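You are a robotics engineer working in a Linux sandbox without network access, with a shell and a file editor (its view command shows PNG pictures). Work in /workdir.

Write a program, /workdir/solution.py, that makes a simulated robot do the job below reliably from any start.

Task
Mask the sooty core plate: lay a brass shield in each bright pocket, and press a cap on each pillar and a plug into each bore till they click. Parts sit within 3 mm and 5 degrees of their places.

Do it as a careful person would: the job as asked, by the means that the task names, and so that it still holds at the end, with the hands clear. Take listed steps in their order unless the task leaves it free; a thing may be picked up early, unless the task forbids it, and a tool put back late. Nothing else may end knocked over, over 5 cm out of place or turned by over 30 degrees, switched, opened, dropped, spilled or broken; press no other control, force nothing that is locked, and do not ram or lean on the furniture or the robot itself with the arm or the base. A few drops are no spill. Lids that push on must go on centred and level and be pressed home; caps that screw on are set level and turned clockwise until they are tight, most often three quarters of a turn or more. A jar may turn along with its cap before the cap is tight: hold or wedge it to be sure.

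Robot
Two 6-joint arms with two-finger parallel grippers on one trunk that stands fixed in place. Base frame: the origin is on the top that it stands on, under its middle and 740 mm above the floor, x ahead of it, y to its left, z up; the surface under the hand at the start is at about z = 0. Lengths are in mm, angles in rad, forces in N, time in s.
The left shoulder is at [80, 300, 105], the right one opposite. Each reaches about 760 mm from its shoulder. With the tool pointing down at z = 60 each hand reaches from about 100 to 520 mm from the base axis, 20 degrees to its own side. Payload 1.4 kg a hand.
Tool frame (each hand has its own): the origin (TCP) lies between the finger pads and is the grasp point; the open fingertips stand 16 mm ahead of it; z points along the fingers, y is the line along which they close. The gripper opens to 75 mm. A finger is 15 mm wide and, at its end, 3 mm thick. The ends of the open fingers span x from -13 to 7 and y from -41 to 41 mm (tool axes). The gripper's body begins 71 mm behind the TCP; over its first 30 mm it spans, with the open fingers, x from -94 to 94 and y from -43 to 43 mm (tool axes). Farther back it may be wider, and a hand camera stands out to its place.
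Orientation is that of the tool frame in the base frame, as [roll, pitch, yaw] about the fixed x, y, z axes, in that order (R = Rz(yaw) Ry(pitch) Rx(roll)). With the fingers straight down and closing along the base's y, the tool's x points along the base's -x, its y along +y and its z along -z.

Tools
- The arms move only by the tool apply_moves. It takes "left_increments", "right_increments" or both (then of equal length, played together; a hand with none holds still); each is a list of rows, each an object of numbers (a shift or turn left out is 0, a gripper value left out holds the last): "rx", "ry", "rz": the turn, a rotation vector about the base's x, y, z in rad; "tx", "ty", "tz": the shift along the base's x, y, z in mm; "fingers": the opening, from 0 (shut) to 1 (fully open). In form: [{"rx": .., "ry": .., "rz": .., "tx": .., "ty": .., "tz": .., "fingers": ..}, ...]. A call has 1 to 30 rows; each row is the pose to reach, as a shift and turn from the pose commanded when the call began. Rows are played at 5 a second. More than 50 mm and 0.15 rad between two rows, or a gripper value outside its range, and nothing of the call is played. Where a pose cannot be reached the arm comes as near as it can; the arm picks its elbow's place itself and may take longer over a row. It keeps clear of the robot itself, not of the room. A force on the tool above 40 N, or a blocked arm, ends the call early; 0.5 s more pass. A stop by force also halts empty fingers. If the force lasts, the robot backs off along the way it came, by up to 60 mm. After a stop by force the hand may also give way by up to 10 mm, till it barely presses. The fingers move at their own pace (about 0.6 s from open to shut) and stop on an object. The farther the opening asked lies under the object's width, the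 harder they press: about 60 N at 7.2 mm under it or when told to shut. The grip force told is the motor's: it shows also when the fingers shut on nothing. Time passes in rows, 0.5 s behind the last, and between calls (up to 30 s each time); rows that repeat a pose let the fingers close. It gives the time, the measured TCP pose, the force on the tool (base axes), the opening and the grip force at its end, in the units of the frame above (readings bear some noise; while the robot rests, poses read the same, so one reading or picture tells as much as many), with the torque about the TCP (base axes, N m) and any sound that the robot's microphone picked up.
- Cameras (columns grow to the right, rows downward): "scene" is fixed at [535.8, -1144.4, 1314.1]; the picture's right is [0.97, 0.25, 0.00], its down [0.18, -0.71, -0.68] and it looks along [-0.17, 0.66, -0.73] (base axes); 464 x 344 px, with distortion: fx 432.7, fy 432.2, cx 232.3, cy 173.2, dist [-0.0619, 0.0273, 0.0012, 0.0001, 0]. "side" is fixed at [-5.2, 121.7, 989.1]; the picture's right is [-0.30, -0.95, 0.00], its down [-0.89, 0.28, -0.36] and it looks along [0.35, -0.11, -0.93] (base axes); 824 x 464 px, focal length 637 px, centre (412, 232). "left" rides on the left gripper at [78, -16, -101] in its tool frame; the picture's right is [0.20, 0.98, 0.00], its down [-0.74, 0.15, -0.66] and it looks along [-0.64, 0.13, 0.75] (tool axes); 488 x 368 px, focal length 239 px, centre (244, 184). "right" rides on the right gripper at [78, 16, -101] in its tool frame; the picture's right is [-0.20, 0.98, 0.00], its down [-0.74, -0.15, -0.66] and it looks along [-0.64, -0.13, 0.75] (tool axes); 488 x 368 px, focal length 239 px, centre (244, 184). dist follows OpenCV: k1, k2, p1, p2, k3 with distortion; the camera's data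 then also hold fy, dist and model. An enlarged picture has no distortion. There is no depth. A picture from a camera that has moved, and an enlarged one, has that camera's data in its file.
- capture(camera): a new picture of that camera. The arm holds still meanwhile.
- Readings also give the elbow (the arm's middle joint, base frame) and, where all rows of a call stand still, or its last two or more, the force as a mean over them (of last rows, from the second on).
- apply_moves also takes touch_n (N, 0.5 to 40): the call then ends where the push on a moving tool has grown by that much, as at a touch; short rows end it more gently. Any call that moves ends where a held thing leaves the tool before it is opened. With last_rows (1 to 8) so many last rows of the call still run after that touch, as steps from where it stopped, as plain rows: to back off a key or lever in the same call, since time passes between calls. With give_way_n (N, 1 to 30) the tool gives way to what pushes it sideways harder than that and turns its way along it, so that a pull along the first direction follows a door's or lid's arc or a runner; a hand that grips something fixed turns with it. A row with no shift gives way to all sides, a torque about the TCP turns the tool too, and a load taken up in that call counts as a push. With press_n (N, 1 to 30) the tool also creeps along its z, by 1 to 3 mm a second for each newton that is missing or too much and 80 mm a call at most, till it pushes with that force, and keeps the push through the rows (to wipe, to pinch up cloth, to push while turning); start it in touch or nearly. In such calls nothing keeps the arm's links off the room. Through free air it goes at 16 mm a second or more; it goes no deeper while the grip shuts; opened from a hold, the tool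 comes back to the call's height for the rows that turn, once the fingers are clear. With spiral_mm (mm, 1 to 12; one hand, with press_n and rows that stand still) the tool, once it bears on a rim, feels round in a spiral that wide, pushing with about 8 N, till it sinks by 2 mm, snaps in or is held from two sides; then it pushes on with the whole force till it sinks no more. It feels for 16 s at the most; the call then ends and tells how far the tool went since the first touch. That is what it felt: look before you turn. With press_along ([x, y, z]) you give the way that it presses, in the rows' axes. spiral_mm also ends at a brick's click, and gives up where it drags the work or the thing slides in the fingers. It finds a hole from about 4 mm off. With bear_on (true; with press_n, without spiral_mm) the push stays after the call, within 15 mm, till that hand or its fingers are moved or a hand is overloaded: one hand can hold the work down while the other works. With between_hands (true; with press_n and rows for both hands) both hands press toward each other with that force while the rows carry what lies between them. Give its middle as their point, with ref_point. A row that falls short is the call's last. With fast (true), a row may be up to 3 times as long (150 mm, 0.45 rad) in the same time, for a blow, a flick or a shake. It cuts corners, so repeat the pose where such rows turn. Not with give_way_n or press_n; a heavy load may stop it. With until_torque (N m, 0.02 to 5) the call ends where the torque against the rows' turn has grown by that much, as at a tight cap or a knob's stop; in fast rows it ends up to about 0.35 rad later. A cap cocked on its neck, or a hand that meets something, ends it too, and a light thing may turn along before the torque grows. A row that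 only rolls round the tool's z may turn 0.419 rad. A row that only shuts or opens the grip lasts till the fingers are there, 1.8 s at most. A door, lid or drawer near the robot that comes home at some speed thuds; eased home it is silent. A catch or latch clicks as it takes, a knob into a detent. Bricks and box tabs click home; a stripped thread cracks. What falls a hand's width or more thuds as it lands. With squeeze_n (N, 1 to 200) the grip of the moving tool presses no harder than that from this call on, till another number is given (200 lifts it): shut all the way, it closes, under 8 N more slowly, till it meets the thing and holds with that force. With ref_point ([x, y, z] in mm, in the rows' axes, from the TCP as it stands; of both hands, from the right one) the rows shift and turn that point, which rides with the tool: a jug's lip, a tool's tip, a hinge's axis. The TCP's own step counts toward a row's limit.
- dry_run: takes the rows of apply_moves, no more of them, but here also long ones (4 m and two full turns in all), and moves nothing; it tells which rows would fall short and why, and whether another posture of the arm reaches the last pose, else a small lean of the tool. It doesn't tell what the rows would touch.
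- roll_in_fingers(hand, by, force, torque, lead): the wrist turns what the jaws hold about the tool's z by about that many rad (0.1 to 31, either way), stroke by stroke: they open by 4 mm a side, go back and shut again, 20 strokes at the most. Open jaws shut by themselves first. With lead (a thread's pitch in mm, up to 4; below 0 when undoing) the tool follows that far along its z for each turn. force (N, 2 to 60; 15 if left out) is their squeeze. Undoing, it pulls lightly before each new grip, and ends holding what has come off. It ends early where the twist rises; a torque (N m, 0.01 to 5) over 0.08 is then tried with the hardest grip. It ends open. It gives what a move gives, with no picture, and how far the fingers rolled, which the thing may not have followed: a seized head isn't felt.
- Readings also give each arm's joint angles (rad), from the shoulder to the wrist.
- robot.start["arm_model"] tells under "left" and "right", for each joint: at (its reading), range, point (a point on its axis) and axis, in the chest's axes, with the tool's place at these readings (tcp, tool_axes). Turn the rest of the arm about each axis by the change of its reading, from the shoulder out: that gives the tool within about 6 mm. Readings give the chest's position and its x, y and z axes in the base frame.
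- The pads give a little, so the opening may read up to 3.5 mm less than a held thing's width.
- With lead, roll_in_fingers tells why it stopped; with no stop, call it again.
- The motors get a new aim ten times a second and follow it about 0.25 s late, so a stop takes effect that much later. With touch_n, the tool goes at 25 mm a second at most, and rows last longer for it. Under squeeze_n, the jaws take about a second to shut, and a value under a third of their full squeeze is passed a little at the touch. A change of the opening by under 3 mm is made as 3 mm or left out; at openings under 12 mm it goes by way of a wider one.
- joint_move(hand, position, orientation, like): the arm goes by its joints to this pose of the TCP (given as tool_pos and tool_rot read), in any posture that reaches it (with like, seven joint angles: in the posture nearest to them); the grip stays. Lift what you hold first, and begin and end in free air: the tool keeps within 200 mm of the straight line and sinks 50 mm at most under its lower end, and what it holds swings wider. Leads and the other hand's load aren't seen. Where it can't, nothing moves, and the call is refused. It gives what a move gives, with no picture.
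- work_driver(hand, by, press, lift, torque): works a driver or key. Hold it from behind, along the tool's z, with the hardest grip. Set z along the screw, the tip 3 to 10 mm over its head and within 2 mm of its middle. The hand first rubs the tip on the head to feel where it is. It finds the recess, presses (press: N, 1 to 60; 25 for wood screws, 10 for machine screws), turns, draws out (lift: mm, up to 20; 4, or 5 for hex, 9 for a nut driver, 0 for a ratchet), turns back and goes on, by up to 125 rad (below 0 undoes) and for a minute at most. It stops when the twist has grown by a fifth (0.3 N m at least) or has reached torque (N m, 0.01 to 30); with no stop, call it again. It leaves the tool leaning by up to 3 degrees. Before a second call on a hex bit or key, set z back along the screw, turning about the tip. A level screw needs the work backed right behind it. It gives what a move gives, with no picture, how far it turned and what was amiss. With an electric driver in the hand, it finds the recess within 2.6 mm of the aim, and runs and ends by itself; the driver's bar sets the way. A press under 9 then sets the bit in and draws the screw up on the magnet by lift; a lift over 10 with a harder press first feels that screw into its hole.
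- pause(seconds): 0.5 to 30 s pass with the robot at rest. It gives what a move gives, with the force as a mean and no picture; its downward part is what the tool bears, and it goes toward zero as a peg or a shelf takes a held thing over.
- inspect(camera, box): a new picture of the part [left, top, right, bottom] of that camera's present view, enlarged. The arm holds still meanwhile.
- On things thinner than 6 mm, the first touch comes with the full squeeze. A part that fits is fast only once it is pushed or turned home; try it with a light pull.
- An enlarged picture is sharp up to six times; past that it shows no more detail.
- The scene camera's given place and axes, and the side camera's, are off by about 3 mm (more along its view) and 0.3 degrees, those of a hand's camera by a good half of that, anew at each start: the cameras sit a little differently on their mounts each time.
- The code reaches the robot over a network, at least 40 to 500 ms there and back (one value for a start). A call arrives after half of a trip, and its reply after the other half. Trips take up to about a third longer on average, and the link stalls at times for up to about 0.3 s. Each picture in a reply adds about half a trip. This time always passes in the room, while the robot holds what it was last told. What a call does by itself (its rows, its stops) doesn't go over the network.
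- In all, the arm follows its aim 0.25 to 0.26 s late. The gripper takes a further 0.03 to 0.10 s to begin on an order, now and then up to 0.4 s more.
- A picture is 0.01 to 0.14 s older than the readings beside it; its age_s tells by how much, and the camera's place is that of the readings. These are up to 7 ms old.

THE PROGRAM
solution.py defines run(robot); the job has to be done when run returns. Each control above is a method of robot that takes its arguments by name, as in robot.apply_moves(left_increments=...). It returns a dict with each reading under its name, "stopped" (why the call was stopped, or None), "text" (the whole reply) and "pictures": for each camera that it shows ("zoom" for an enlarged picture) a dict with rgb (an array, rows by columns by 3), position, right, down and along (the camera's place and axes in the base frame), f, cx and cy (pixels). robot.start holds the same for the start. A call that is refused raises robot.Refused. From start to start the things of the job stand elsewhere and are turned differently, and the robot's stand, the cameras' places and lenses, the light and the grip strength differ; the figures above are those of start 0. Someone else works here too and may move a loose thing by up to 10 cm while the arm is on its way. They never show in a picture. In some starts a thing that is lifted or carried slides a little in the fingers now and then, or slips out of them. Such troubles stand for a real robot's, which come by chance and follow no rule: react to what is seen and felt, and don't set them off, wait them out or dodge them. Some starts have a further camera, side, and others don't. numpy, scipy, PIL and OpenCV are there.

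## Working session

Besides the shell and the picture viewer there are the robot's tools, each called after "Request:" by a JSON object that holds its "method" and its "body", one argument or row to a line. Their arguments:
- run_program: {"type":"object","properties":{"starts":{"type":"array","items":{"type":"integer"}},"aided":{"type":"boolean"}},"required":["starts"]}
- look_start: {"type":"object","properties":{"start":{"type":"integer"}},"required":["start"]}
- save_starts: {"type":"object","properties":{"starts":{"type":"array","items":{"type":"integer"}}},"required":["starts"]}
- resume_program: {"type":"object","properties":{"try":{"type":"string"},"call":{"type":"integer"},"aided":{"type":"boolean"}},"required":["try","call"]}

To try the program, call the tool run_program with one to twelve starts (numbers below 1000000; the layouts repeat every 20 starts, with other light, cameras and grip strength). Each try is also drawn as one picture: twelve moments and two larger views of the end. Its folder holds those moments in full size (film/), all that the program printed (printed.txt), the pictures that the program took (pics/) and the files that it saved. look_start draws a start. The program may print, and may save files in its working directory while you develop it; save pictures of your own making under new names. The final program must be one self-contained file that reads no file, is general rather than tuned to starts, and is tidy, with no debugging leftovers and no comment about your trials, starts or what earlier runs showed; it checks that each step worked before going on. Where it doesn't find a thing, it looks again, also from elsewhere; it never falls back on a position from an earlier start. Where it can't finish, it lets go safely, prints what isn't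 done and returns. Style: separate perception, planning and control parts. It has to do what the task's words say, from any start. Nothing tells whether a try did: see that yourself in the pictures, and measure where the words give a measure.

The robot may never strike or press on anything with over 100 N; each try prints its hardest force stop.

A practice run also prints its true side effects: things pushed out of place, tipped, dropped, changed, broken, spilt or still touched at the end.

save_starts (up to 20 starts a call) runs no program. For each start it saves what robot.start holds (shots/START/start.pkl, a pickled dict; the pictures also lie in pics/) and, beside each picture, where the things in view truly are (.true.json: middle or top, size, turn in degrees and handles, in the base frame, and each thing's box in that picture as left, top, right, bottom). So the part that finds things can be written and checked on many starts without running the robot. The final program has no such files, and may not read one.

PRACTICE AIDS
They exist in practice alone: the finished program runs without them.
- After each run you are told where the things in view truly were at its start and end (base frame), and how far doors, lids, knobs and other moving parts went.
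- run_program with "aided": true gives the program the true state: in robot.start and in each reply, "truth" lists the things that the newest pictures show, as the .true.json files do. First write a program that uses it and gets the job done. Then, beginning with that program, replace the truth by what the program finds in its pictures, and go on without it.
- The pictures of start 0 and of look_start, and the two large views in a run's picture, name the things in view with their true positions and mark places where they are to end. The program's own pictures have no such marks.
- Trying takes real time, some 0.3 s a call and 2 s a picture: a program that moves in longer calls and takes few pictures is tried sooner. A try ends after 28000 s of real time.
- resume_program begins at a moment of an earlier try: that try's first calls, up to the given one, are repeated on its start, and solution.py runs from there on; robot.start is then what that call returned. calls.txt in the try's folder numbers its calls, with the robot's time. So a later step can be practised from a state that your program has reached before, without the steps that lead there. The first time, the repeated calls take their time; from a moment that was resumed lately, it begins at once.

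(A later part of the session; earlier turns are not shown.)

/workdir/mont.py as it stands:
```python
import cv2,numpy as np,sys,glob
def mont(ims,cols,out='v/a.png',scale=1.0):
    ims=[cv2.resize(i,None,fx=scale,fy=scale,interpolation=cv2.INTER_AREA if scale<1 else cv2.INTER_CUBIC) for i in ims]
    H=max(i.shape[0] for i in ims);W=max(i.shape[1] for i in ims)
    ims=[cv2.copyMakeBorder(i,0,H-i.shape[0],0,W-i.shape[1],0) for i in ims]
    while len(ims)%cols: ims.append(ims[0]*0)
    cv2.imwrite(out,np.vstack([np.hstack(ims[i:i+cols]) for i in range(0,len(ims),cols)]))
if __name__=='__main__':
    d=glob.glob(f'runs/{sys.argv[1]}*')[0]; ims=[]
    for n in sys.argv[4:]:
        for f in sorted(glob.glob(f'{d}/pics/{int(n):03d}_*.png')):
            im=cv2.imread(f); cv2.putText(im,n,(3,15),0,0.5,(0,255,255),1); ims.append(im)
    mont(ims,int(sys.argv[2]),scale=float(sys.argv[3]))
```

View /workdir/runs/031_start308/film.png

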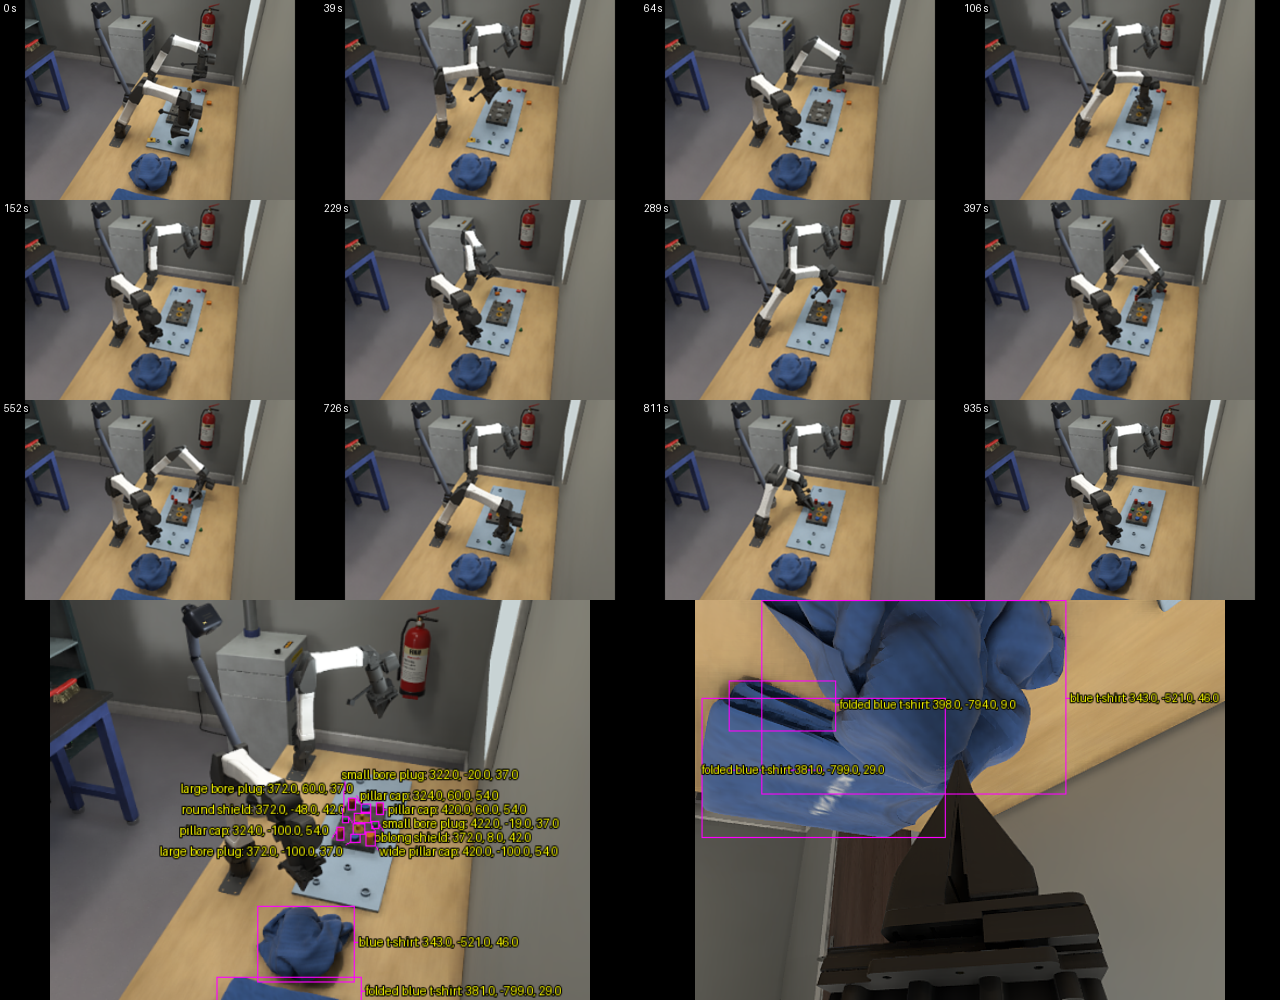

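Request:
{"method": "run_program", "body": {
  "starts": [410,431,452,473,494,515,536,557,578,599]
}}

```text
start 410: the program ran to its end; ended at 727 s after 515 calls; force stops 0; side effects: none; picture: runs/032_start410/film.png
truly, at the start (base frame, mm): oblong shield middle [296.0, -183.0, 25.0], turned -54.0 degrees; round shield middle [470.0, 265.0, 25.0], turned -172.0 degrees; pillar cap middle [378.0, 266.0, 24.0], turned 111.0 degrees; pillar cap middle [419.0, -181.0, 24.0], turned 19.0 degrees; pillar cap middle [269.0, 163.0, 24.0], turned -85.0 degrees; wide pillar cap middle [538.0, 81.0, 15.0], turned 95.0 degrees; large bore plug middle [402.0, -266.0, 27.0], turned 112.0 degrees; large bore plug middle [284.0, 265.0, 27.0], turned 115.0 degrees; small bore plug middle [481.0, -20.0, 22.0], turned -4.0 degrees; small bore plug middle [357.0, -286.0, 22.0], turned -153.0 degrees; blue t-shirt middle [343.0, -521.0, 46.0], its own corners (two of the hem, then the upper outer ends) [[386.0, -423.0, 2.0], [367.0, -455.0, 2.0], [303.0, -424.0, 31.0], [317.0, -425.0, 4.0]], the middle of its top edge [322.0, -580.0, 79.0], 12% lying open; sooty core plate middle [372.0, -20.0, 39.0], turned -90.0 degrees; blue kit board middle [372.0, -20.0, 11.0], turned -90.0 degrees
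truly, at the end (base frame, mm): oblong shield middle [372.0, 8.0, 42.0], turned 90.0 degrees; round shield middle [372.0, -48.0, 42.0], turned 143.0 degrees; pillar cap middle [324.0, 60.0, 54.0], turned 175.0 degrees; pillar cap middle [324.0, -100.0, 54.0], turned 137.0 degrees; pillar cap middle [420.0, 60.0, 54.0], turned 90.0 degrees; wide pillar cap middle [420.0, -100.0, 54.0], turned 172.0 degrees; large bore plug middle [372.0, -100.0, 37.0], turned 114.0 degrees; large bore plug middle [372.0, 60.0, 37.0], turned 147.0 degrees; small bore plug middle [322.0, -20.0, 37.0], turned 152.0 degrees; small bore plug middle [422.0, -20.0, 37.0], turned -146.0 degrees; blue t-shirt middle [343.0, -521.0, 46.0], its own corners (two of the hem, then the upper outer ends) [[386.0, -423.0, 2.0], [367.0, -455.0, 2.0], [303.0, -424.0, 31.0], [317.0, -425.0, 4.0]], the middle of its top edge [322.0, -580.0, 79.0], 12% lying open; folded blue t-shirt middle [381.0, -799.0, 29.0], turned -89.0 degrees; folded blue t-shirt middle [398.0, -794.0, 9.0], turned -91.0 degrees
All ten parts are seated.

start 431: the program ran to its end; ended at 951 s after 665 calls; force stops 0; side effects: none; picture: runs/032_start431/film.png
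truly, at the start (base frame, mm): oblong shield middle [232.0, -183.0, 25.0], turned 113.0 degrees; round shield middle [207.0, 67.0, 25.0], turned 63.0 degrees; pillar cap middle [379.0, 204.0, 24.0], turned 13.0 degrees; pillar cap middle [351.0, 127.0, 24.0], turned -24.0 degrees; pillar cap middle [279.0, 279.0, 24.0], turned -151.0 degrees; wide pillar cap middle [478.0, 16.0, 15.0], turned -91.0 degrees; large bore plug middle [423.0, -249.0, 27.0], turned -73.0 degrees; large bore plug middle [369.0, 261.0, 27.0], turned 120.0 degrees; small bore plug middle [312.0, 111.0, 22.0], turned -145.0 degrees; small bore plug middle [297.0, -285.0, 22.0], turned 61.0 degrees; blue t-shirt middle [293.0, -521.0, 46.0], its own corners (two of the hem, then the upper outer ends) [[336.0, -423.0, 2.0], [317.0, -455.0, 2.0], [253.0, -424.0, 31.0], [267.0, -425.0, 4.0]], the middle of its top edge [272.0, -580.0, 79.0], 12% lying open; sooty core plate middle [322.0, -20.0, 39.0], turned -90.0 degrees; blue kit board middle [322.0, -20.0, 11.0], turned -90.0 degrees
truly, at the end (base frame, mm): oblong shield middle [322.0, 8.0, 42.0], turned -90.0 degrees; round shield middle [322.0, -48.0, 42.0], turned -68.0 degrees; pillar cap middle [370.0, 60.0, 54.0], turned 63.0 degrees; pillar cap middle [274.0, 60.0, 54.0], turned 85.0 degrees; pillar cap middle [274.0, -100.0, 54.0], turned -87.0 degrees; wide pillar cap middle [370.0, -100.0, 54.0], turned 29.0 degrees; large bore plug middle [322.0, -100.0, 37.0], turned 30.0 degrees; large bore plug middle [322.0, 60.0, 37.0], turned 27.0 degrees; small bore plug middle [272.0, -20.0, 37.0], turned 162.0 degrees; small bore plug middle [372.0, -20.0, 37.0], turned -180.0 degrees; blue t-shirt middle [293.0, -521.0, 46.0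], its own corners (two of the hem, then the upper outer ends) [[336.0, -423.0, 2.0], [317.0, -455.0, 2.0], [253.0, -424.0, 31.0], [267.0, -425.0, 4.0]], the middle of its top edge [272.0, -580.0, 79.0], 12% lying open; folded blue t-shirt middle [331.0, -799.0, 29.0], turned -89.0 degrees; folded blue t-shirt middle [348.0, -794.0, 9.0], turned -91.0 degrees
Setback: apply_moves stopped in row 5 (left hand): the held thing left the tool; the commanded pose is now the measured one
All ten parts are seated.

start 452: the program ran to its end; ended at 904 s after 540 calls; force stops 0; side effects: none; picture: runs/032_start452/film.png
truly, at the start (base frame, mm): oblong shield middle [213.0, -103.0, 25.0], turned -4.0 degrees; round shield middle [432.0, 192.0, 25.0], turned -166.0 degrees; pillar cap middle [331.0, 220.0, 24.0], turned 1.0 degrees; pillar cap middle [439.0, -207.0, 24.0], turned 91.0 degrees; pillar cap middle [290.0, 153.0, 24.0], turned -7.0 degrees; wide pillar cap middle [406.0, 82.0, 29.0], turned 8.0 degrees; large bore plug middle [409.0, -313.0, 27.0], turned -165.0 degrees; large bore plug middle [216.0, 110.0, 27.0], turned -30.0 degrees; small bore plug middle [284.0, -247.0, 22.0], turned -7.0 degrees; small bore plug middle [239.0, -249.0, 22.0], turned -91.0 degrees; sooty core plate middle [322.0, -70.0, 39.0], turned -90.0 degrees; blue kit board middle [322.0, -70.0, 11.0], turned -90.0 degrees; blue t-shirt middle [293.0, -571.0, 46.0], its own corners (two of the hem, then the upper outer ends) [[336.0, -473.0, 2.0], [317.0, -505.0, 2.0], [253.0, -474.0, 31.0], [267.0, -475.0, 4.0]], the middle of its top edge [272.0, -630.0, 79.0], 12% lying open
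truly, at the end (base frame, mm): oblong shield middle [322.0, -42.0, 42.0], turned -89.0 degrees; round shield middle [322.0, -99.0, 42.0], turned 7.0 degrees; pillar cap middle [370.0, 10.0, 54.0], turned 83.0 degrees; pillar cap middle [274.0, -150.0, 54.0], turned -69.0 degrees; pillar cap middle [274.0, 10.0, 54.0], turned 79.0 degrees; wide pillar cap middle [370.0, -150.0, 54.0], turned -116.0 degrees; large bore plug middle [322.0, -150.0, 37.0], turned -56.0 degrees; large bore plug middle [322.0, 10.0, 37.0], turned -3.0 degrees; small bore plug middle [272.0, -70.0, 37.0], turned 146.0 degrees; small bore plug middle [372.0, -70.0, 37.0], turned -153.0 degrees; blue t-shirt middle [293.0, -571.0, 46.0], its own corners (two of the hem, then the upper outer ends) [[336.0, -473.0, 2.0], [317.0, -505.0, 2.0], [253.0, -474.0, 31.0], [267.0, -475.0, 4.0]], the middle of its top edge [272.0, -630.0, 79.0], 12% lying open; folded blue t-shirt middle [331.0, -849.0, 29.0], turned -89.0 degrees; folded blue t-shirt middle [348.0, -844.0, 9.0], turned -91.0 degrees; sooty core plate middle [322.0, -70.0, 39.0], turned -90.0 degrees; blue kit board middle [322.0, -70.0, 11.0], turned -90.0 degrees
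All ten parts are seated.

start 473: the program ran to its end; ended at 898 s after 589 calls; force stops 0; side effects: none; picture: runs/032_start473/film.png
truly, at the start (base frame, mm): oblong shield middle [264.0, -194.0, 25.0], turned -87.0 degrees; round shield middle [274.0, 136.0, 25.0], turned 37.0 degrees; pillar cap middle [447.0, 164.0, 24.0], turned 154.0 degrees; pillar cap middle [487.0, -108.0, 24.0], turned 90.0 degrees; pillar cap middle [361.0, 221.0, 24.0], turned -137.0 degrees; wide pillar cap middle [539.0, -28.0, 15.0], turned 86.0 degrees; large bore plug middle [409.0, -323.0, 27.0], turned -18.0 degrees; large bore plug middle [339.0, 156.0, 27.0], turned -147.0 degrees; small bore plug middle [456.0, -282.0, 22.0], turned -16.0 degrees; small bore plug middle [303.0, -261.0, 22.0], turned -110.0 degrees; sooty core plate middle [372.0, -70.0, 39.0], turned -90.0 degrees; blue kit board middle [372.0, -70.0, 11.0], turned -90.0 degrees; blue t-shirt middle [343.0, -571.0, 46.0], its own corners (two of the hem, then the upper outer ends) [[386.0, -473.0, 2.0], [367.0, -505.0, 2.0], [303.0, -474.0, 31.0], [317.0, -475.0, 4.0]], the middle of its top edge [322.0, -630.0, 79.0], 12% lying open
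truly, at the end (base frame, mm): oblong shield middle [372.0, -42.0, 42.0], turned 90.0 degrees; round shield middle [372.0, -98.0, 42.0], turned -164.0 degrees; pillar cap middle [324.0, 10.0, 54.0], turned 90.0 degrees; pillar cap middle [324.0, -150.0, 54.0], turned 152.0 degrees; pillar cap middle [420.0, 10.0, 54.0], turned 86.0 degrees; wide pillar cap middle [420.0, -150.0, 54.0], turned -101.0 degrees; large bore plug middle [372.0, -150.0, 37.0], turned 40.0 degrees; large bore plug middle [372.0, 10.0, 37.0], turned -146.0 degrees; small bore plug middle [322.0, -70.0, 37.0], turned 154.0 degrees; small bore plug middle [422.0, -70.0, 37.0], turned 166.0 degrees; blue t-shirt middle [343.0, -571.0, 46.0], its own corners (two of the hem, then the upper outer ends) [[386.0, -473.0, 2.0], [367.0, -505.0, 2.0], [303.0, -474.0, 31.0], [317.0, -475.0, 4.0]], the middle of its top edge [322.0, -630.0, 79.0], 12% lying open; folded blue t-shirt middle [381.0, -849.0, 29.0], turned -89.0 degrees; folded blue t-shirt middle [398.0, -844.0, 9.0], turned -91.0 degrees; sooty core plate middle [372.0, -70.0, 39.0], turned -90.0 degrees
Setback: the oblong shield is not where it was
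All ten parts are seated.

start 494: the program ran to its end; ended at 632 s after 495 calls; force stops 0; side effects: none; picture: runs/032_start494/film.png
truly, at the start (base frame, mm): oblong shield middle [268.0, -150.0, 25.0], turned -167.0 degrees; round shield middle [326.0, 193.0, 25.0], turned 116.0 degrees; pillar cap middle [468.0, 266.0, 24.0], turned -42.0 degrees; pillar cap middle [482.0, -110.0, 24.0], turned 6.0 degrees; pillar cap middle [258.0, 2.0, 24.0], turned 35.0 degrees; wide pillar cap middle [386.0, 150.0, 29.0], turned 159.0 degrees; large bore plug middle [431.0, -283.0, 27.0], turned -32.0 degrees; large bore plug middle [377.0, 266.0, 27.0], turned 37.0 degrees; small bore plug middle [404.0, -181.0, 22.0], turned -120.0 degrees; small bore plug middle [255.0, -202.0, 22.0], turned 24.0 degrees; blue t-shirt middle [343.0, -521.0, 46.0], its own corners (two of the hem, then the upper outer ends) [[386.0, -423.0, 2.0], [367.0, -455.0, 2.0], [303.0, -424.0, 31.0], [317.0, -425.0, 4.0]], the middle of its top edge [322.0, -580.0, 79.0], 12% lying open; sooty core plate middle [372.0, -20.0, 39.0], turned -90.0 degrees; blue kit board middle [372.0, -20.0, 11.0], turned -90.0 degrees
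truly, at the end (base frame, mm): oblong shield middle [372.0, 8.0, 42.0], turned 90.0 degrees; round shield middle [372.0, -48.0, 42.0], turned 167.0 degrees; pillar cap middle [324.0, -100.0, 54.0], turned 176.0 degrees; pillar cap middle [324.0, 60.0, 54.0], turned 89.0 degrees; pillar cap middle [420.0, 60.0, 54.0], turned 81.0 degrees; wide pillar cap middle [420.0, -100.0, 54.0], turned 112.0 degrees; large bore plug middle [372.0, -100.0, 37.0], turned 0.0 degrees; large bore plug middle [372.0, 60.0, 37.0], turned 20.0 degrees; small bore plug middle [422.0, -20.0, 37.0], turned -126.0 degrees; small bore plug middle [322.0, -20.0, 37.0], turned 168.0 degrees; blue t-shirt middle [343.0, -521.0, 46.0], its own corners (two of the hem, then the upper outer ends) [[386.0, -423.0, 2.0], [367.0, -455.0, 2.0], [303.0, -424.0, 31.0], [317.0, -425.0, 4.0]], the middle of its top edge [322.0, -580.0, 79.0], 12% lying open; folded blue t-shirt middle [381.0, -799.0, 29.0], turned -89.0 degrees; folded blue t-shirt middle [398.0, -794.0, 9.0], turned -91.0 degrees
All ten parts are seated.

start 515: the program ran to its end; ended at 829 s after 564 calls; force stops 0; side effects: none; picture: runs/032_start515/film.png
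truly, at the start (base frame, mm): oblong shield middle [271.0, -228.0, 25.0], turned 41.0 degrees; round shield middle [336.0, 195.0, 25.0], turned 162.0 degrees; pillar cap middle [405.0, 265.0, 24.0], turned 126.0 degrees; pillar cap middle [496.0, -179.0, 24.0], turned -96.0 degrees; pillar cap middle [282.0, 170.0, 24.0], turned -121.0 degrees; wide pillar cap middle [478.0, 161.0, 29.0], turned -90.0 degrees; large bore plug middle [435.0, -252.0, 27.0], turned -147.0 degrees; large bore plug middle [465.0, 270.0, 27.0], turned -16.0 degrees; small bore plug middle [372.0, -168.0, 22.0], turned -170.0 degrees; small bore plug middle [385.0, -296.0, 22.0], turned -155.0 degrees; blue t-shirt middle [343.0, -521.0, 46.0], its own corners (two of the hem, then the upper outer ends) [[386.0, -423.0, 2.0], [367.0, -455.0, 2.0], [303.0, -424.0, 31.0], [317.0, -425.0, 4.0]], the middle of its top edge [322.0, -580.0, 79.0], 12% lying open; sooty core plate middle [372.0, -20.0, 39.0], turned -90.0 degrees; blue kit board middle [372.0, -20.0, 11.0], turned -90.0 degrees
truly, at the end (base frame, mm): oblong shield middle [372.0, 8.0, 42.0], turned -90.0 degrees; round shield middle [371.0, -48.0, 42.0], turned -152.0 degrees; pillar cap middle [420.0, 60.0, 54.0], turned 74.0 degrees; pillar cap middle [324.0, -100.0, 54.0], turned 160.0 degrees; pillar cap middle [324.0, 60.0, 54.0], turned 173.0 degrees; wide pillar cap middle [420.0, -100.0, 54.0], turned -32.0 degrees; large bore plug middle [372.0, -100.0, 37.0], turned -52.0 degrees; large bore plug middle [372.0, 60.0, 37.0], turned -43.0 degrees; small bore plug middle [322.0, -20.0, 37.0], turned -169.0 degrees; small bore plug middle [422.0, -20.0, 37.0], turned -113.0 degrees; blue t-shirt middle [343.0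, -521.0, 46.0], its own corners (two of the hem, then the upper outer ends) [[386.0, -423.0, 2.0], [367.0, -455.0, 2.0], [303.0, -424.0, 31.0], [317.0, -425.0, 4.0]], the middle of its top edge [322.0, -580.0, 79.0], 12% lying open; folded blue t-shirt middle [381.0, -799.0, 29.0], turned -89.0 degrees; folded blue t-shirt middle [398.0, -794.0, 9.0], turned -91.0 degrees
All ten parts are seated.

start 536: the program ran to its end; ended at 785 s after 626 calls; force stops 0; side effects: none; picture: runs/032_start536/film.png
truly, at the start (base frame, mm): oblong shield middle [305.0, -126.0, 25.0], turned 101.0 degrees; round shield middle [381.0, 366.0, 25.0], turned 113.0 degrees; pillar cap middle [259.0, 268.0, 24.0], turned -2.0 degrees; pillar cap middle [485.0, 160.0, 24.0], turned -32.0 degrees; pillar cap middle [312.0, 265.0, 29.0], turned -90.0 degrees; wide pillar cap middle [491.0, 63.0, 29.0], turned 30.0 degrees; large bore plug middle [416.0, -209.0, 27.0], turned -135.0 degrees; large bore plug middle [261.0, 203.0, 27.0], turned 52.0 degrees; small bore plug middle [359.0, 222.0, 22.0], turned 151.0 degrees; small bore plug middle [276.0, -63.0, 22.0], turned 39.0 degrees; blue t-shirt middle [343.0, -421.0, 46.0], its own corners (two of the hem, then the upper outer ends) [[386.0, -323.0, 2.0], [367.0, -355.0, 2.0], [303.0, -324.0, 31.0], [317.0, -325.0, 4.0]], the middle of its top edge [322.0, -480.0, 79.0], 12% lying open; sooty core plate middle [372.0, 80.0, 39.0], turned -90.0 degrees; blue kit board middle [372.0, 80.0, 11.0], turned -90.0 degrees; folded blue t-shirt middle [398.0, -694.0, 9.0], turned -91.0 degrees; folded blue t-shirt middle [381.0, -699.0, 29.0], turned -89.0 degrees
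truly, at the end (base frame, mm): oblong shield middle [372.0, 108.0, 42.0], turned 90.0 degrees; round shield middle [372.0, 52.0, 42.0], turned -149.0 degrees; pillar cap middle [420.0, 160.0, 54.0], turned 99.0 degrees; pillar cap middle [324.0, 160.0, 54.0], turned -151.0 degrees; pillar cap middle [324.0, 0.0, 54.0], turned -140.0 degrees; wide pillar cap middle [420.0, 0.0, 54.0], turned 21.0 degrees; large bore plug middle [372.0, 0.0, 37.0], turned 55.0 degrees; large bore plug middle [372.0, 160.0, 37.0], turned 0.0 degrees; small bore plug middle [422.0, 80.0, 37.0], turned 95.0 degrees; small bore plug middle [322.0, 80.0, 37.0], turned -121.0 degrees; blue t-shirt middle [343.0, -421.0, 46.0], its own corners (two of the hem, then the upper outer ends) [[386.0, -323.0, 2.0], [367.0, -355.0, 2.0], [303.0, -324.0, 31.0], [317.0, -325.0, 4.0]], the middle of its top edge [322.0, -480.0, 79.0], 12% lying open; folded blue t-shirt middle [381.0, -699.0, 29.0], turned -89.0 degrees; folded blue t-shirt middle [398.0, -694.0, 9.0], turned -91.0 degrees; sooty core plate middle [372.0, 80.0, 39.0], turned -90.0 degrees; blue kit board middle [372.0, 80.0, 11.0], turned -90.0 degrees
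Setback: the large plug is not where it was
Setback: the small plug does not show in the fingers as it should
All ten parts are seated.

start 557: the program ran to its end; ended at 678 s after 533 calls; force stops 0; side effects: none; picture: runs/032_start557/film.png
truly, at the start (base frame, mm): oblong shield middle [339.0, -324.0, 25.0], turned -72.0 degrees; round shield middle [436.0, 276.0, 25.0], turned 11.0 degrees; pillar cap middle [224.0, 195.0, 24.0], turned -84.0 degrees; pillar cap middle [468.0, -105.0, 17.0], turned 22.0 degrees; pillar cap middle [432.0, 186.0, 24.0], turned -48.0 degrees; wide pillar cap middle [358.0, 158.0, 29.0], turned -76.0 degrees; large bore plug middle [215.0, -137.0, 27.0], turned -103.0 degrees; large bore plug middle [332.0, 253.0, 27.0], turned 156.0 degrees; small bore plug middle [447.0, 48.0, 22.0], turned 122.0 degrees; small bore plug middle [225.0, -277.0, 22.0], turned -42.0 degrees; blue t-shirt middle [293.0, -521.0, 46.0], its own corners (two of the hem, then the upper outer ends) [[336.0, -423.0, 2.0], [317.0, -455.0, 2.0], [253.0, -424.0, 31.0], [267.0, -425.0, 4.0]], the middle of its top edge [272.0, -580.0, 79.0], 12% lying open; sooty core plate middle [322.0, -20.0, 39.0], turned -90.0 degrees; blue kit board middle [322.0, -20.0, 11.0], turned -90.0 degrees
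truly, at the end (base frame, mm): oblong shield middle [322.0, 8.0, 42.0], turned -90.0 degrees; round shield middle [321.0, -48.0, 42.0], turned 148.0 degrees; pillar cap middle [274.0, 60.0, 54.0], turned 102.0 degrees; pillar cap middle [274.0, -100.0, 54.0], turned -82.0 degrees; pillar cap middle [370.0, 60.0, 54.0], turned -10.0 degrees; wide pillar cap middle [370.0, -100.0, 54.0], turned -107.0 degrees; large bore plug middle [322.0, -100.0, 37.0], turned 108.0 degrees; large bore plug middle [322.0, 60.0, 37.0], turned 135.0 degrees; small bore plug middle [272.0, -20.0, 37.0], turned 94.0 degrees; small bore plug middle [372.0, -20.0, 37.0], turned -68.0 degrees; blue t-shirt middle [293.0, -521.0, 46.0], its own corners (two of the hem, then the upper outer ends) [[336.0, -423.0, 2.0], [317.0, -455.0, 2.0], [253.0, -424.0, 31.0], [267.0, -425.0, 4.0]], the middle of its top edge [272.0, -580.0, 79.0], 12% lying open; folded blue t-shirt middle [331.0, -799.0, 29.0], turned -89.0 degrees; folded blue t-shirt middle [348.0, -794.0, 9.0], turned -91.0 degrees
Setback: the small plug is not where it was
All ten parts are seated.

start 578: the program ran to its end; ended at 815 s after 643 calls; force stops 0; side effects: none; picture: runs/032_start578/film.png
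truly, at the start (base frame, mm): oblong shield middle [295.0, -407.0, 25.0], turned -115.0 degrees; round shield middle [209.0, 46.0, 25.0], turned -32.0 degrees; pillar cap middle [309.0, 99.0, 24.0], turned 160.0 degrees; pillar cap middle [479.0, -25.0, 17.0], turned 24.0 degrees; pillar cap middle [344.0, 166.0, 24.0], turned -174.0 degrees; wide pillar cap middle [484.0, -214.0, 15.0], turned 89.0 degrees; large bore plug middle [221.0, -316.0, 27.0], turned -86.0 degrees; large bore plug middle [426.0, 151.0, 27.0], turned -90.0 degrees; small bore plug middle [431.0, -273.0, 22.0], turned 11.0 degrees; small bore plug middle [370.0, -355.0, 22.0], turned 75.0 degrees; sooty core plate middle [322.0, -120.0, 39.0], turned -90.0 degrees; blue kit board middle [322.0, -120.0, 11.0], turned -90.0 degrees; blue t-shirt middle [293.0, -621.0, 46.0], its own corners (two of the hem, then the upper outer ends) [[336.0, -523.0, 2.0], [317.0, -555.0, 2.0], [253.0, -524.0, 31.0], [267.0, -525.0, 4.0]], the middle of its top edge [272.0, -680.0, 79.0], 12% lying open
truly, at the end (base frame, mm): oblong shield middle [322.0, -92.0, 42.0], turned 90.0 degrees; round shield middle [323.0, -148.0, 42.0], turned 11.0 degrees; pillar cap middle [274.0, -40.0, 54.0], turned 48.0 degrees; pillar cap middle [370.0, -40.0, 54.0], turned -72.0 degrees; pillar cap middle [274.0, -200.0, 54.0], turned 178.0 degrees; wide pillar cap middle [370.0, -200.0, 54.0], turned 137.0 degrees; large bore plug middle [322.0, -200.0, 37.0], turned 172.0 degrees; large bore plug middle [322.0, -40.0, 37.0], turned -86.0 degrees; small bore plug middle [272.0, -120.0, 38.0], turned 147.0 degrees; small bore plug middle [373.0, -120.0, 37.0], turned -169.0 degrees; blue t-shirt middle [293.0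, -621.0, 46.0], its own corners (two of the hem, then the upper outer ends) [[336.0, -523.0, 2.0], [317.0, -555.0, 2.0], [253.0, -524.0, 31.0], [267.0, -525.0, 4.0]], the middle of its top edge [272.0, -680.0, 79.0], 12% lying open; sooty core plate middle [322.0, -120.0, 39.0], turned -90.0 degrees; blue kit board middle [322.0, -120.0, 11.0], turned -90.0 degrees
Setback: apply_moves stopped in row 5 (right hand): the held thing left the tool; the commanded pose is now the measured one
Setback: the cap is not where it was
Setback: the small plug sits too far askew in the fingers
Setback: the small plug is not where it was
All ten parts are seated.

start 599: the program ran to its end; ended at 864 s after 603 calls; force stops 0; side effects: none; picture: runs/032_start599/film.png
truly, at the start (base frame, mm): oblong shield middle [254.0, 37.0, 25.0], turned -5.0 degrees; round shield middle [417.0, 208.0, 25.0], turned 38.0 degrees; pillar cap middle [481.0, 241.0, 24.0], turned 76.0 degrees; pillar cap middle [379.0, -160.0, 24.0], turned -7.0 degrees; pillar cap middle [264.0, -33.0, 24.0], turned 127.0 degrees; wide pillar cap middle [490.0, 106.0, 29.0], turned 26.0 degrees; large bore plug middle [259.0, -222.0, 27.0], turned -97.0 degrees; large bore plug middle [397.0, 287.0, 27.0], turned 41.0 degrees; small bore plug middle [470.0, -113.0, 22.0], turned -19.0 degrees; small bore plug middle [354.0, -236.0, 22.0], turned 60.0 degrees; blue t-shirt middle [343.0, -521.0, 46.0], its own corners (two of the hem, then the upper outer ends) [[386.0, -423.0, 2.0], [367.0, -455.0, 2.0], [303.0, -424.0, 31.0], [317.0, -425.0, 4.0]], the middle of its top edge [322.0, -580.0, 79.0], 12% lying open; sooty core plate middle [372.0, -20.0, 39.0], turned -90.0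 degrees; blue kit board middle [372.0, -20.0, 11.0], turned -90.0 degrees
truly, at the end (base frame, mm): oblong shield middle [372.0, 8.0, 42.0], turned 90.0 degrees; round shield middle [372.0, -48.0, 42.0], turned -128.0 degrees; pillar cap middle [420.0, 60.0, 54.0], turned 64.0 degrees; pillar cap middle [324.0, 60.0, 54.0], turned -151.0 degrees; pillar cap middle [324.0, -100.0, 54.0], turned 136.0 degrees; wide pillar cap middle [420.0, -100.0, 54.0], turned 78.0 degrees; large bore plug middle [372.0, -100.0, 37.0], turned -34.0 degrees; large bore plug middle [372.0, 60.0, 37.0], turned 100.0 degrees; small bore plug middle [322.0, -20.0, 37.0], turned 177.0 degrees; small bore plug middle [422.0, -20.0, 37.0], turned -177.0 degrees; blue t-shirt middle [343.0, -521.0, 46.0], its own corners (two of the hem, then the upper outer ends) [[386.0, -423.0, 2.0], [367.0, -455.0, 2.0], [303.0, -424.0, 31.0], [317.0, -425.0, 4.0]], the middle of its top edge [322.0, -580.0, 79.0], 12% lying open; folded blue t-shirt middle [381.0, -799.0, 29.0], turned -89.0 degrees; folded blue t-shirt middle [398.0, -794.0, 9.0], turned -91.0 degrees
Setback: apply_moves stopped in row 5 (left hand): the held thing left the tool; the commanded pose is now the measured one
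Setback: the wide cap is not where it was
All ten parts are seated.
```

```bash
cd /workdir && md5sum solution.py final_v2.py && cat runs/032_start578/printed.txt && sed -n '505,645p' runs/032_start578/calls.txt | awk '{printf "%s:%s:%s  ", $1, $2, substr($4,1,3)} END {print ""}' && ls runs/032_start578/pics | tail -30 && cat cv.py
```

```text
f28cf5cab793c4900c3fb3bee68067e8  solution.py
f28cf5cab793c4900c3fb3bee68067e8  final_v2.py
Setback: apply_moves stopped in row 5 (right hand): the held thing left the tool; the commanded pose is now the measured one
Setback: the cap is not where it was
Setback: the small plug sits too far askew in the fingers
Setback: the small plug is not where it was
All ten parts are seated.
505:632.1:app  506:633.4:app  507:633.5:cap  508:633.6:ins  509:633.9:ins  510:641.7:app  511:641.8:cap  512:642.0:ins  513:643.8:app  514:645.2:app  515:646.0:app  516:646.7:app  517:647.7:app  518:649.3:app  519:649.4:cap  520:649.6:ins  521:656.6:app  522:660.9:app  523:661.0:cap  524:661.1:ins  525:661.4:ins  526:662.6:app  527:664.1:app  528:670.8:app  529:674.9:app  530:676.7:app  531:677.7:app  532:678.7:app  533:680.2:app  534:680.3:cap  535:680.5:ins  536:680.8:cap  537:684.1:app  538:684.2:cap  539:684.4:ins  540:686.1:app  541:687.5:app  542:688.5:app  543:690.0:app  544:690.1:cap  545:690.3:ins  546:697.4:app  547:701.2:app  548:701.3:cap  549:701.4:ins  550:701.7:ins  551:703.1:app  552:704.0:app  553:704.0:cap  554:704.1:ins  555:704.4:ins  556:705.5:app  557:706.4:app  558:707.3:app  559:708.6:app  560:710.8:app  561:712.0:app  562:713.0:app  563:713.9:app  564:715.5:app  565:715.6:cap  566:715.9:ins  567:722.6:app  568:722.6:cap  569:722.7:ins  570:723.0:ins  571:724.6:app  572:726.0:app  573:726.8:app  574:727.8:app  575:729.3:app  576:730.7:app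  577:731.9:app  578:732.9:app  579:734.2:app  580:734.3:cap  581:734.4:ins  582:734.6:ins  583:741.1:app  584:741.2:cap  585:741.5:ins  586:741.7:ins  587:743.1:app  588:744.5:app  589:744.6:cap  590:753.8:app  591:753.9:cap  592:754.1:ins  593:755.9:app  594:757.2:app  595:758.0:app  596:758.8:app  597:759.8:app  598:761.4:app  599:761.5:cap  600:761.8:ins  601:768.8:app  602:773.0:app  603:773.1:cap  604:773.1:ins  605:773.4:ins  606:774.9:app  607:775.8:app  608:775.9:cap  609:776.0:ins  610:776.2:ins  611:777.7:app  612:779.0:app  613:781.5:app  614:783.1:app  615:784.1:app  616:785.1:app  617:786.6:app  618:786.7:cap  619:786.9:ins  620:790.8:app  621:790.8:cap  622:790.9:ins  623:791.2:ins  624:793.0:app  625:793.8:app  626:794.6:app  627:795.4:app  628:796.2:app  629:797.8:app  630:798.7:app  631:799.7:app  632:801.4:app  633:803.0:app  634:804.6:app  635:806.0:app  636:806.9:app  637:808.3:app  638:808.4:cap  639:808.5:ins  640:808.8:ins  641:812.0:app  642:812.1:cap  643:815.4:app  
653_right.json
653_right.png
654_zoom.json
654_zoom.png
655_zoom.json
655_zoom.png
658_right.json
658_right.png
659_zoom.json
659_zoom.png
660_zoom.json
660_zoom.png
668_right.json
668_right.png
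669_zoom.json
669_zoom.png
671_right.json
671_right.png
672_zoom.json
672_zoom.png
673_zoom.json
673_zoom.png
688_right.json
688_right.png
689_zoom.json
689_zoom.png
690_zoom.json
690_zoom.png
692_right.json
692_right.png
"""cv.py RUN call call ...: montage of the pictures of these calls"""
import cv2,glob,os,sys
from mont import mont
from dev import pic_files
run=sys.argv[1]; F=pic_files(run)
calls=[int(l.split()[0]) for l in open(f'runs/{run}/calls.txt') if l.split()[3] in('capture','inspect')]
def file_of(c): return F[calls.index(c)+1]
if __name__=='__main__':
    ims=[]
    for a in sys.argv[2:]:
        r=[int(x) for x in a.split('-')]
        for c in calls:
            if r[0]<=c<=r[-1]:
                im=cv2.resize(cv2.imread(file_of(c)),(488,368),interpolation=cv2.INTER_AREA); cv2.putText(im,f'{c} {os.path.basename(file_of(c))}',(4,16),0,.6,(0,255,255),2); ims.append(im)
    print(len(calls),len(F)-1); mont(ims,3)
```

```bash
cd /workdir && for r in runs/031_start* runs/032_start*; do echo "$r slips=$(grep -c 'left the tool' $r/printed.txt) $(tail -1 $r/printed.txt) $(md5sum < $r/solution.py | cut -c1-8)"; done
```

```text
runs/031_start300 slips=0 All ten parts are seated. f28cf5ca
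runs/031_start301 slips=0 All ten parts are seated. f28cf5ca
runs/031_start302 slips=0 All ten parts are seated. f28cf5ca
runs/031_start303 slips=0 All ten parts are seated. f28cf5ca
runs/031_start304 slips=0 All ten parts are seated. f28cf5ca
runs/031_start305 slips=0 All ten parts are seated. f28cf5ca
runs/031_start306 slips=1 All ten parts are seated. f28cf5ca
runs/031_start307 slips=1 All ten parts are seated. f28cf5ca
runs/031_start308 slips=3 All ten parts are seated. f28cf5ca
runs/031_start309 slips=0 All ten parts are seated. f28cf5ca
runs/032_start410 slips=0 All ten parts are seated. f28cf5ca
runs/032_start431 slips=1 All ten parts are seated. f28cf5ca
runs/032_start452 slips=0 All ten parts are seated. f28cf5ca
runs/032_start473 slips=0 All ten parts are seated. f28cf5ca
runs/032_start494 slips=0 All ten parts are seated. f28cf5ca
runs/032_start515 slips=0 All ten parts are seated. f28cf5ca
runs/032_start536 slips=0 All ten parts are seated. f28cf5ca
runs/032_start557 slips=0 All ten parts are seated. f28cf5ca
runs/032_start578 slips=1 All ten parts are seated. f28cf5ca
runs/032_start599 slips=1 All ten parts are seated. f28cf5ca
```

```bash
cd /workdir && cat > solution.py <<'EOF'
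def run(robot):
    s = robot.start
    print("heard:", s.get("heard"), "| right tool", s.get("right_tool_pos"), "force", s.get("right_force"))
EOF
```

```text
(no output)
```

Request:
{"method": "resume_program", "body": {
  "try": "032_start578",
  "call": 576
}}

```text
start 578: the program ran to its end; ended at 731 s after 0 calls; force stops 0; side effects: mk plug2 is still touched; picture: runs/033_start578/film.png
truly, at the start (base frame, mm): oblong shield middle [295.0, -407.0, 25.0], turned -115.0 degrees; round shield middle [209.0, 46.0, 25.0], turned -32.0 degrees; pillar cap middle [309.0, 99.0, 24.0], turned 160.0 degrees; pillar cap middle [479.0, -25.0, 17.0], turned 24.0 degrees; pillar cap middle [344.0, 166.0, 24.0], turned -174.0 degrees; wide pillar cap middle [484.0, -214.0, 15.0], turned 89.0 degrees; large bore plug middle [221.0, -316.0, 27.0], turned -86.0 degrees; large bore plug middle [426.0, 151.0, 27.0], turned -90.0 degrees; small bore plug middle [431.0, -273.0, 22.0], turned 11.0 degrees; small bore plug middle [370.0, -355.0, 22.0], turned 75.0 degrees; sooty core plate middle [322.0, -120.0, 39.0], turned -90.0 degrees; blue kit board middle [322.0, -120.0, 11.0], turned -90.0 degrees; blue t-shirt middle [293.0, -621.0, 46.0], its own corners (two of the hem, then the upper outer ends) [[336.0, -523.0, 2.0], [317.0, -555.0, 2.0], [253.0, -524.0, 31.0], [267.0, -525.0, 4.0]], the middle of its top edge [272.0, -680.0, 79.0], 12% lying open
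truly, at the end (base frame, mm): oblong shield middle [322.0, -92.0, 42.0], turned 90.0 degrees; round shield middle [322.0, -148.0, 42.0], turned 11.0 degrees; pillar cap middle [274.0, -40.0, 54.0], turned 48.0 degrees; pillar cap middle [370.0, -40.0, 54.0], turned -72.0 degrees; pillar cap middle [274.0, -200.0, 54.0], turned 178.0 degrees; wide pillar cap middle [370.0, -200.0, 54.0], turned 137.0 degrees; large bore plug middle [322.0, -200.0, 37.0], turned 172.0 degrees; large bore plug middle [322.0, -40.0, 37.0], turned -86.0 degrees; small bore plug middle [272.0, -120.0, 38.0], turned 147.0 degrees; small bore plug middle [368.0, -354.0, 22.0], turned 156.0 degrees; sooty core plate middle [322.0, -120.0, 39.0], turned -90.0 degrees; blue kit board middle [322.0, -120.0, 11.0], turned -90.0 degrees
heard: snap | right tool [273.0, -121.6, 56.6] force [0.4, -0.4, 13.3]
```

Request:
{"method": "resume_program", "body": {
  "try": "032_start578",
  "call": 634
}}

```text
start 578: the program ran to its end; ended at 804 s after 0 calls; force stops 0; side effects: mk plug3 is still touched; picture: runs/034_start578/film.png
truly, at the start (base frame, mm): oblong shield middle [295.0, -407.0, 25.0], turned -115.0 degrees; round shield middle [209.0, 46.0, 25.0], turned -32.0 degrees; pillar cap middle [309.0, 99.0, 24.0], turned 160.0 degrees; pillar cap middle [479.0, -25.0, 17.0], turned 24.0 degrees; pillar cap middle [344.0, 166.0, 24.0], turned -174.0 degrees; wide pillar cap middle [484.0, -214.0, 15.0], turned 89.0 degrees; large bore plug middle [221.0, -316.0, 27.0], turned -86.0 degrees; large bore plug middle [426.0, 151.0, 27.0], turned -90.0 degrees; small bore plug middle [431.0, -273.0, 22.0], turned 11.0 degrees; small bore plug middle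 [370.0, -355.0, 22.0], turned 75.0 degrees; sooty core plate middle [322.0, -120.0, 39.0], turned -90.0 degrees; blue kit board middle [322.0, -120.0, 11.0], turned -90.0 degrees; blue t-shirt middle [293.0, -621.0, 46.0], its own corners (two of the hem, then the upper outer ends) [[336.0, -523.0, 2.0], [317.0, -555.0, 2.0], [253.0, -524.0, 31.0], [267.0, -525.0, 4.0]], the middle of its top edge [272.0, -680.0, 79.0], 12% lying open
truly, at the end (base frame, mm): oblong shield middle [322.0, -92.0, 42.0], turned 90.0 degrees; round shield middle [323.0, -148.0, 41.0], turned 11.0 degrees; pillar cap middle [274.0, -40.0, 54.0], turned 48.0 degrees; pillar cap middle [370.0, -40.0, 54.0], turned -72.0 degrees; pillar cap middle [274.0, -200.0, 54.0], turned 178.0 degrees; wide pillar cap middle [370.0, -200.0, 54.0], turned 137.0 degrees; large bore plug middle [322.0, -200.0, 37.0], turned 172.0 degrees; large bore plug middle [322.0, -40.0, 37.0], turned -86.0 degrees; small bore plug middle [272.0, -120.0, 37.0], turned 147.0 degrees; small bore plug middle [372.0, -120.0, 37.0], turned -169.0 degrees; sooty core plate middle [322.0, -120.0, 39.0], turned -90.0 degrees; blue kit board middle [322.0, -120.0, 11.0], turned -90.0 degrees
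heard: snap | right tool [375.1, -121.7, 54.8] force [0.6, -0.5, 22.2]
```

```bash
cd /workdir && cp final_v2.py solution.py && md5sum solution.py runs/032_start578/solution.py && python -m py_compile solution.py
```

```text
f28cf5cab793c4900c3fb3bee68067e8  solution.py
f28cf5cab793c4900c3fb3bee68067e8  runs/032_start578/solution.py
```

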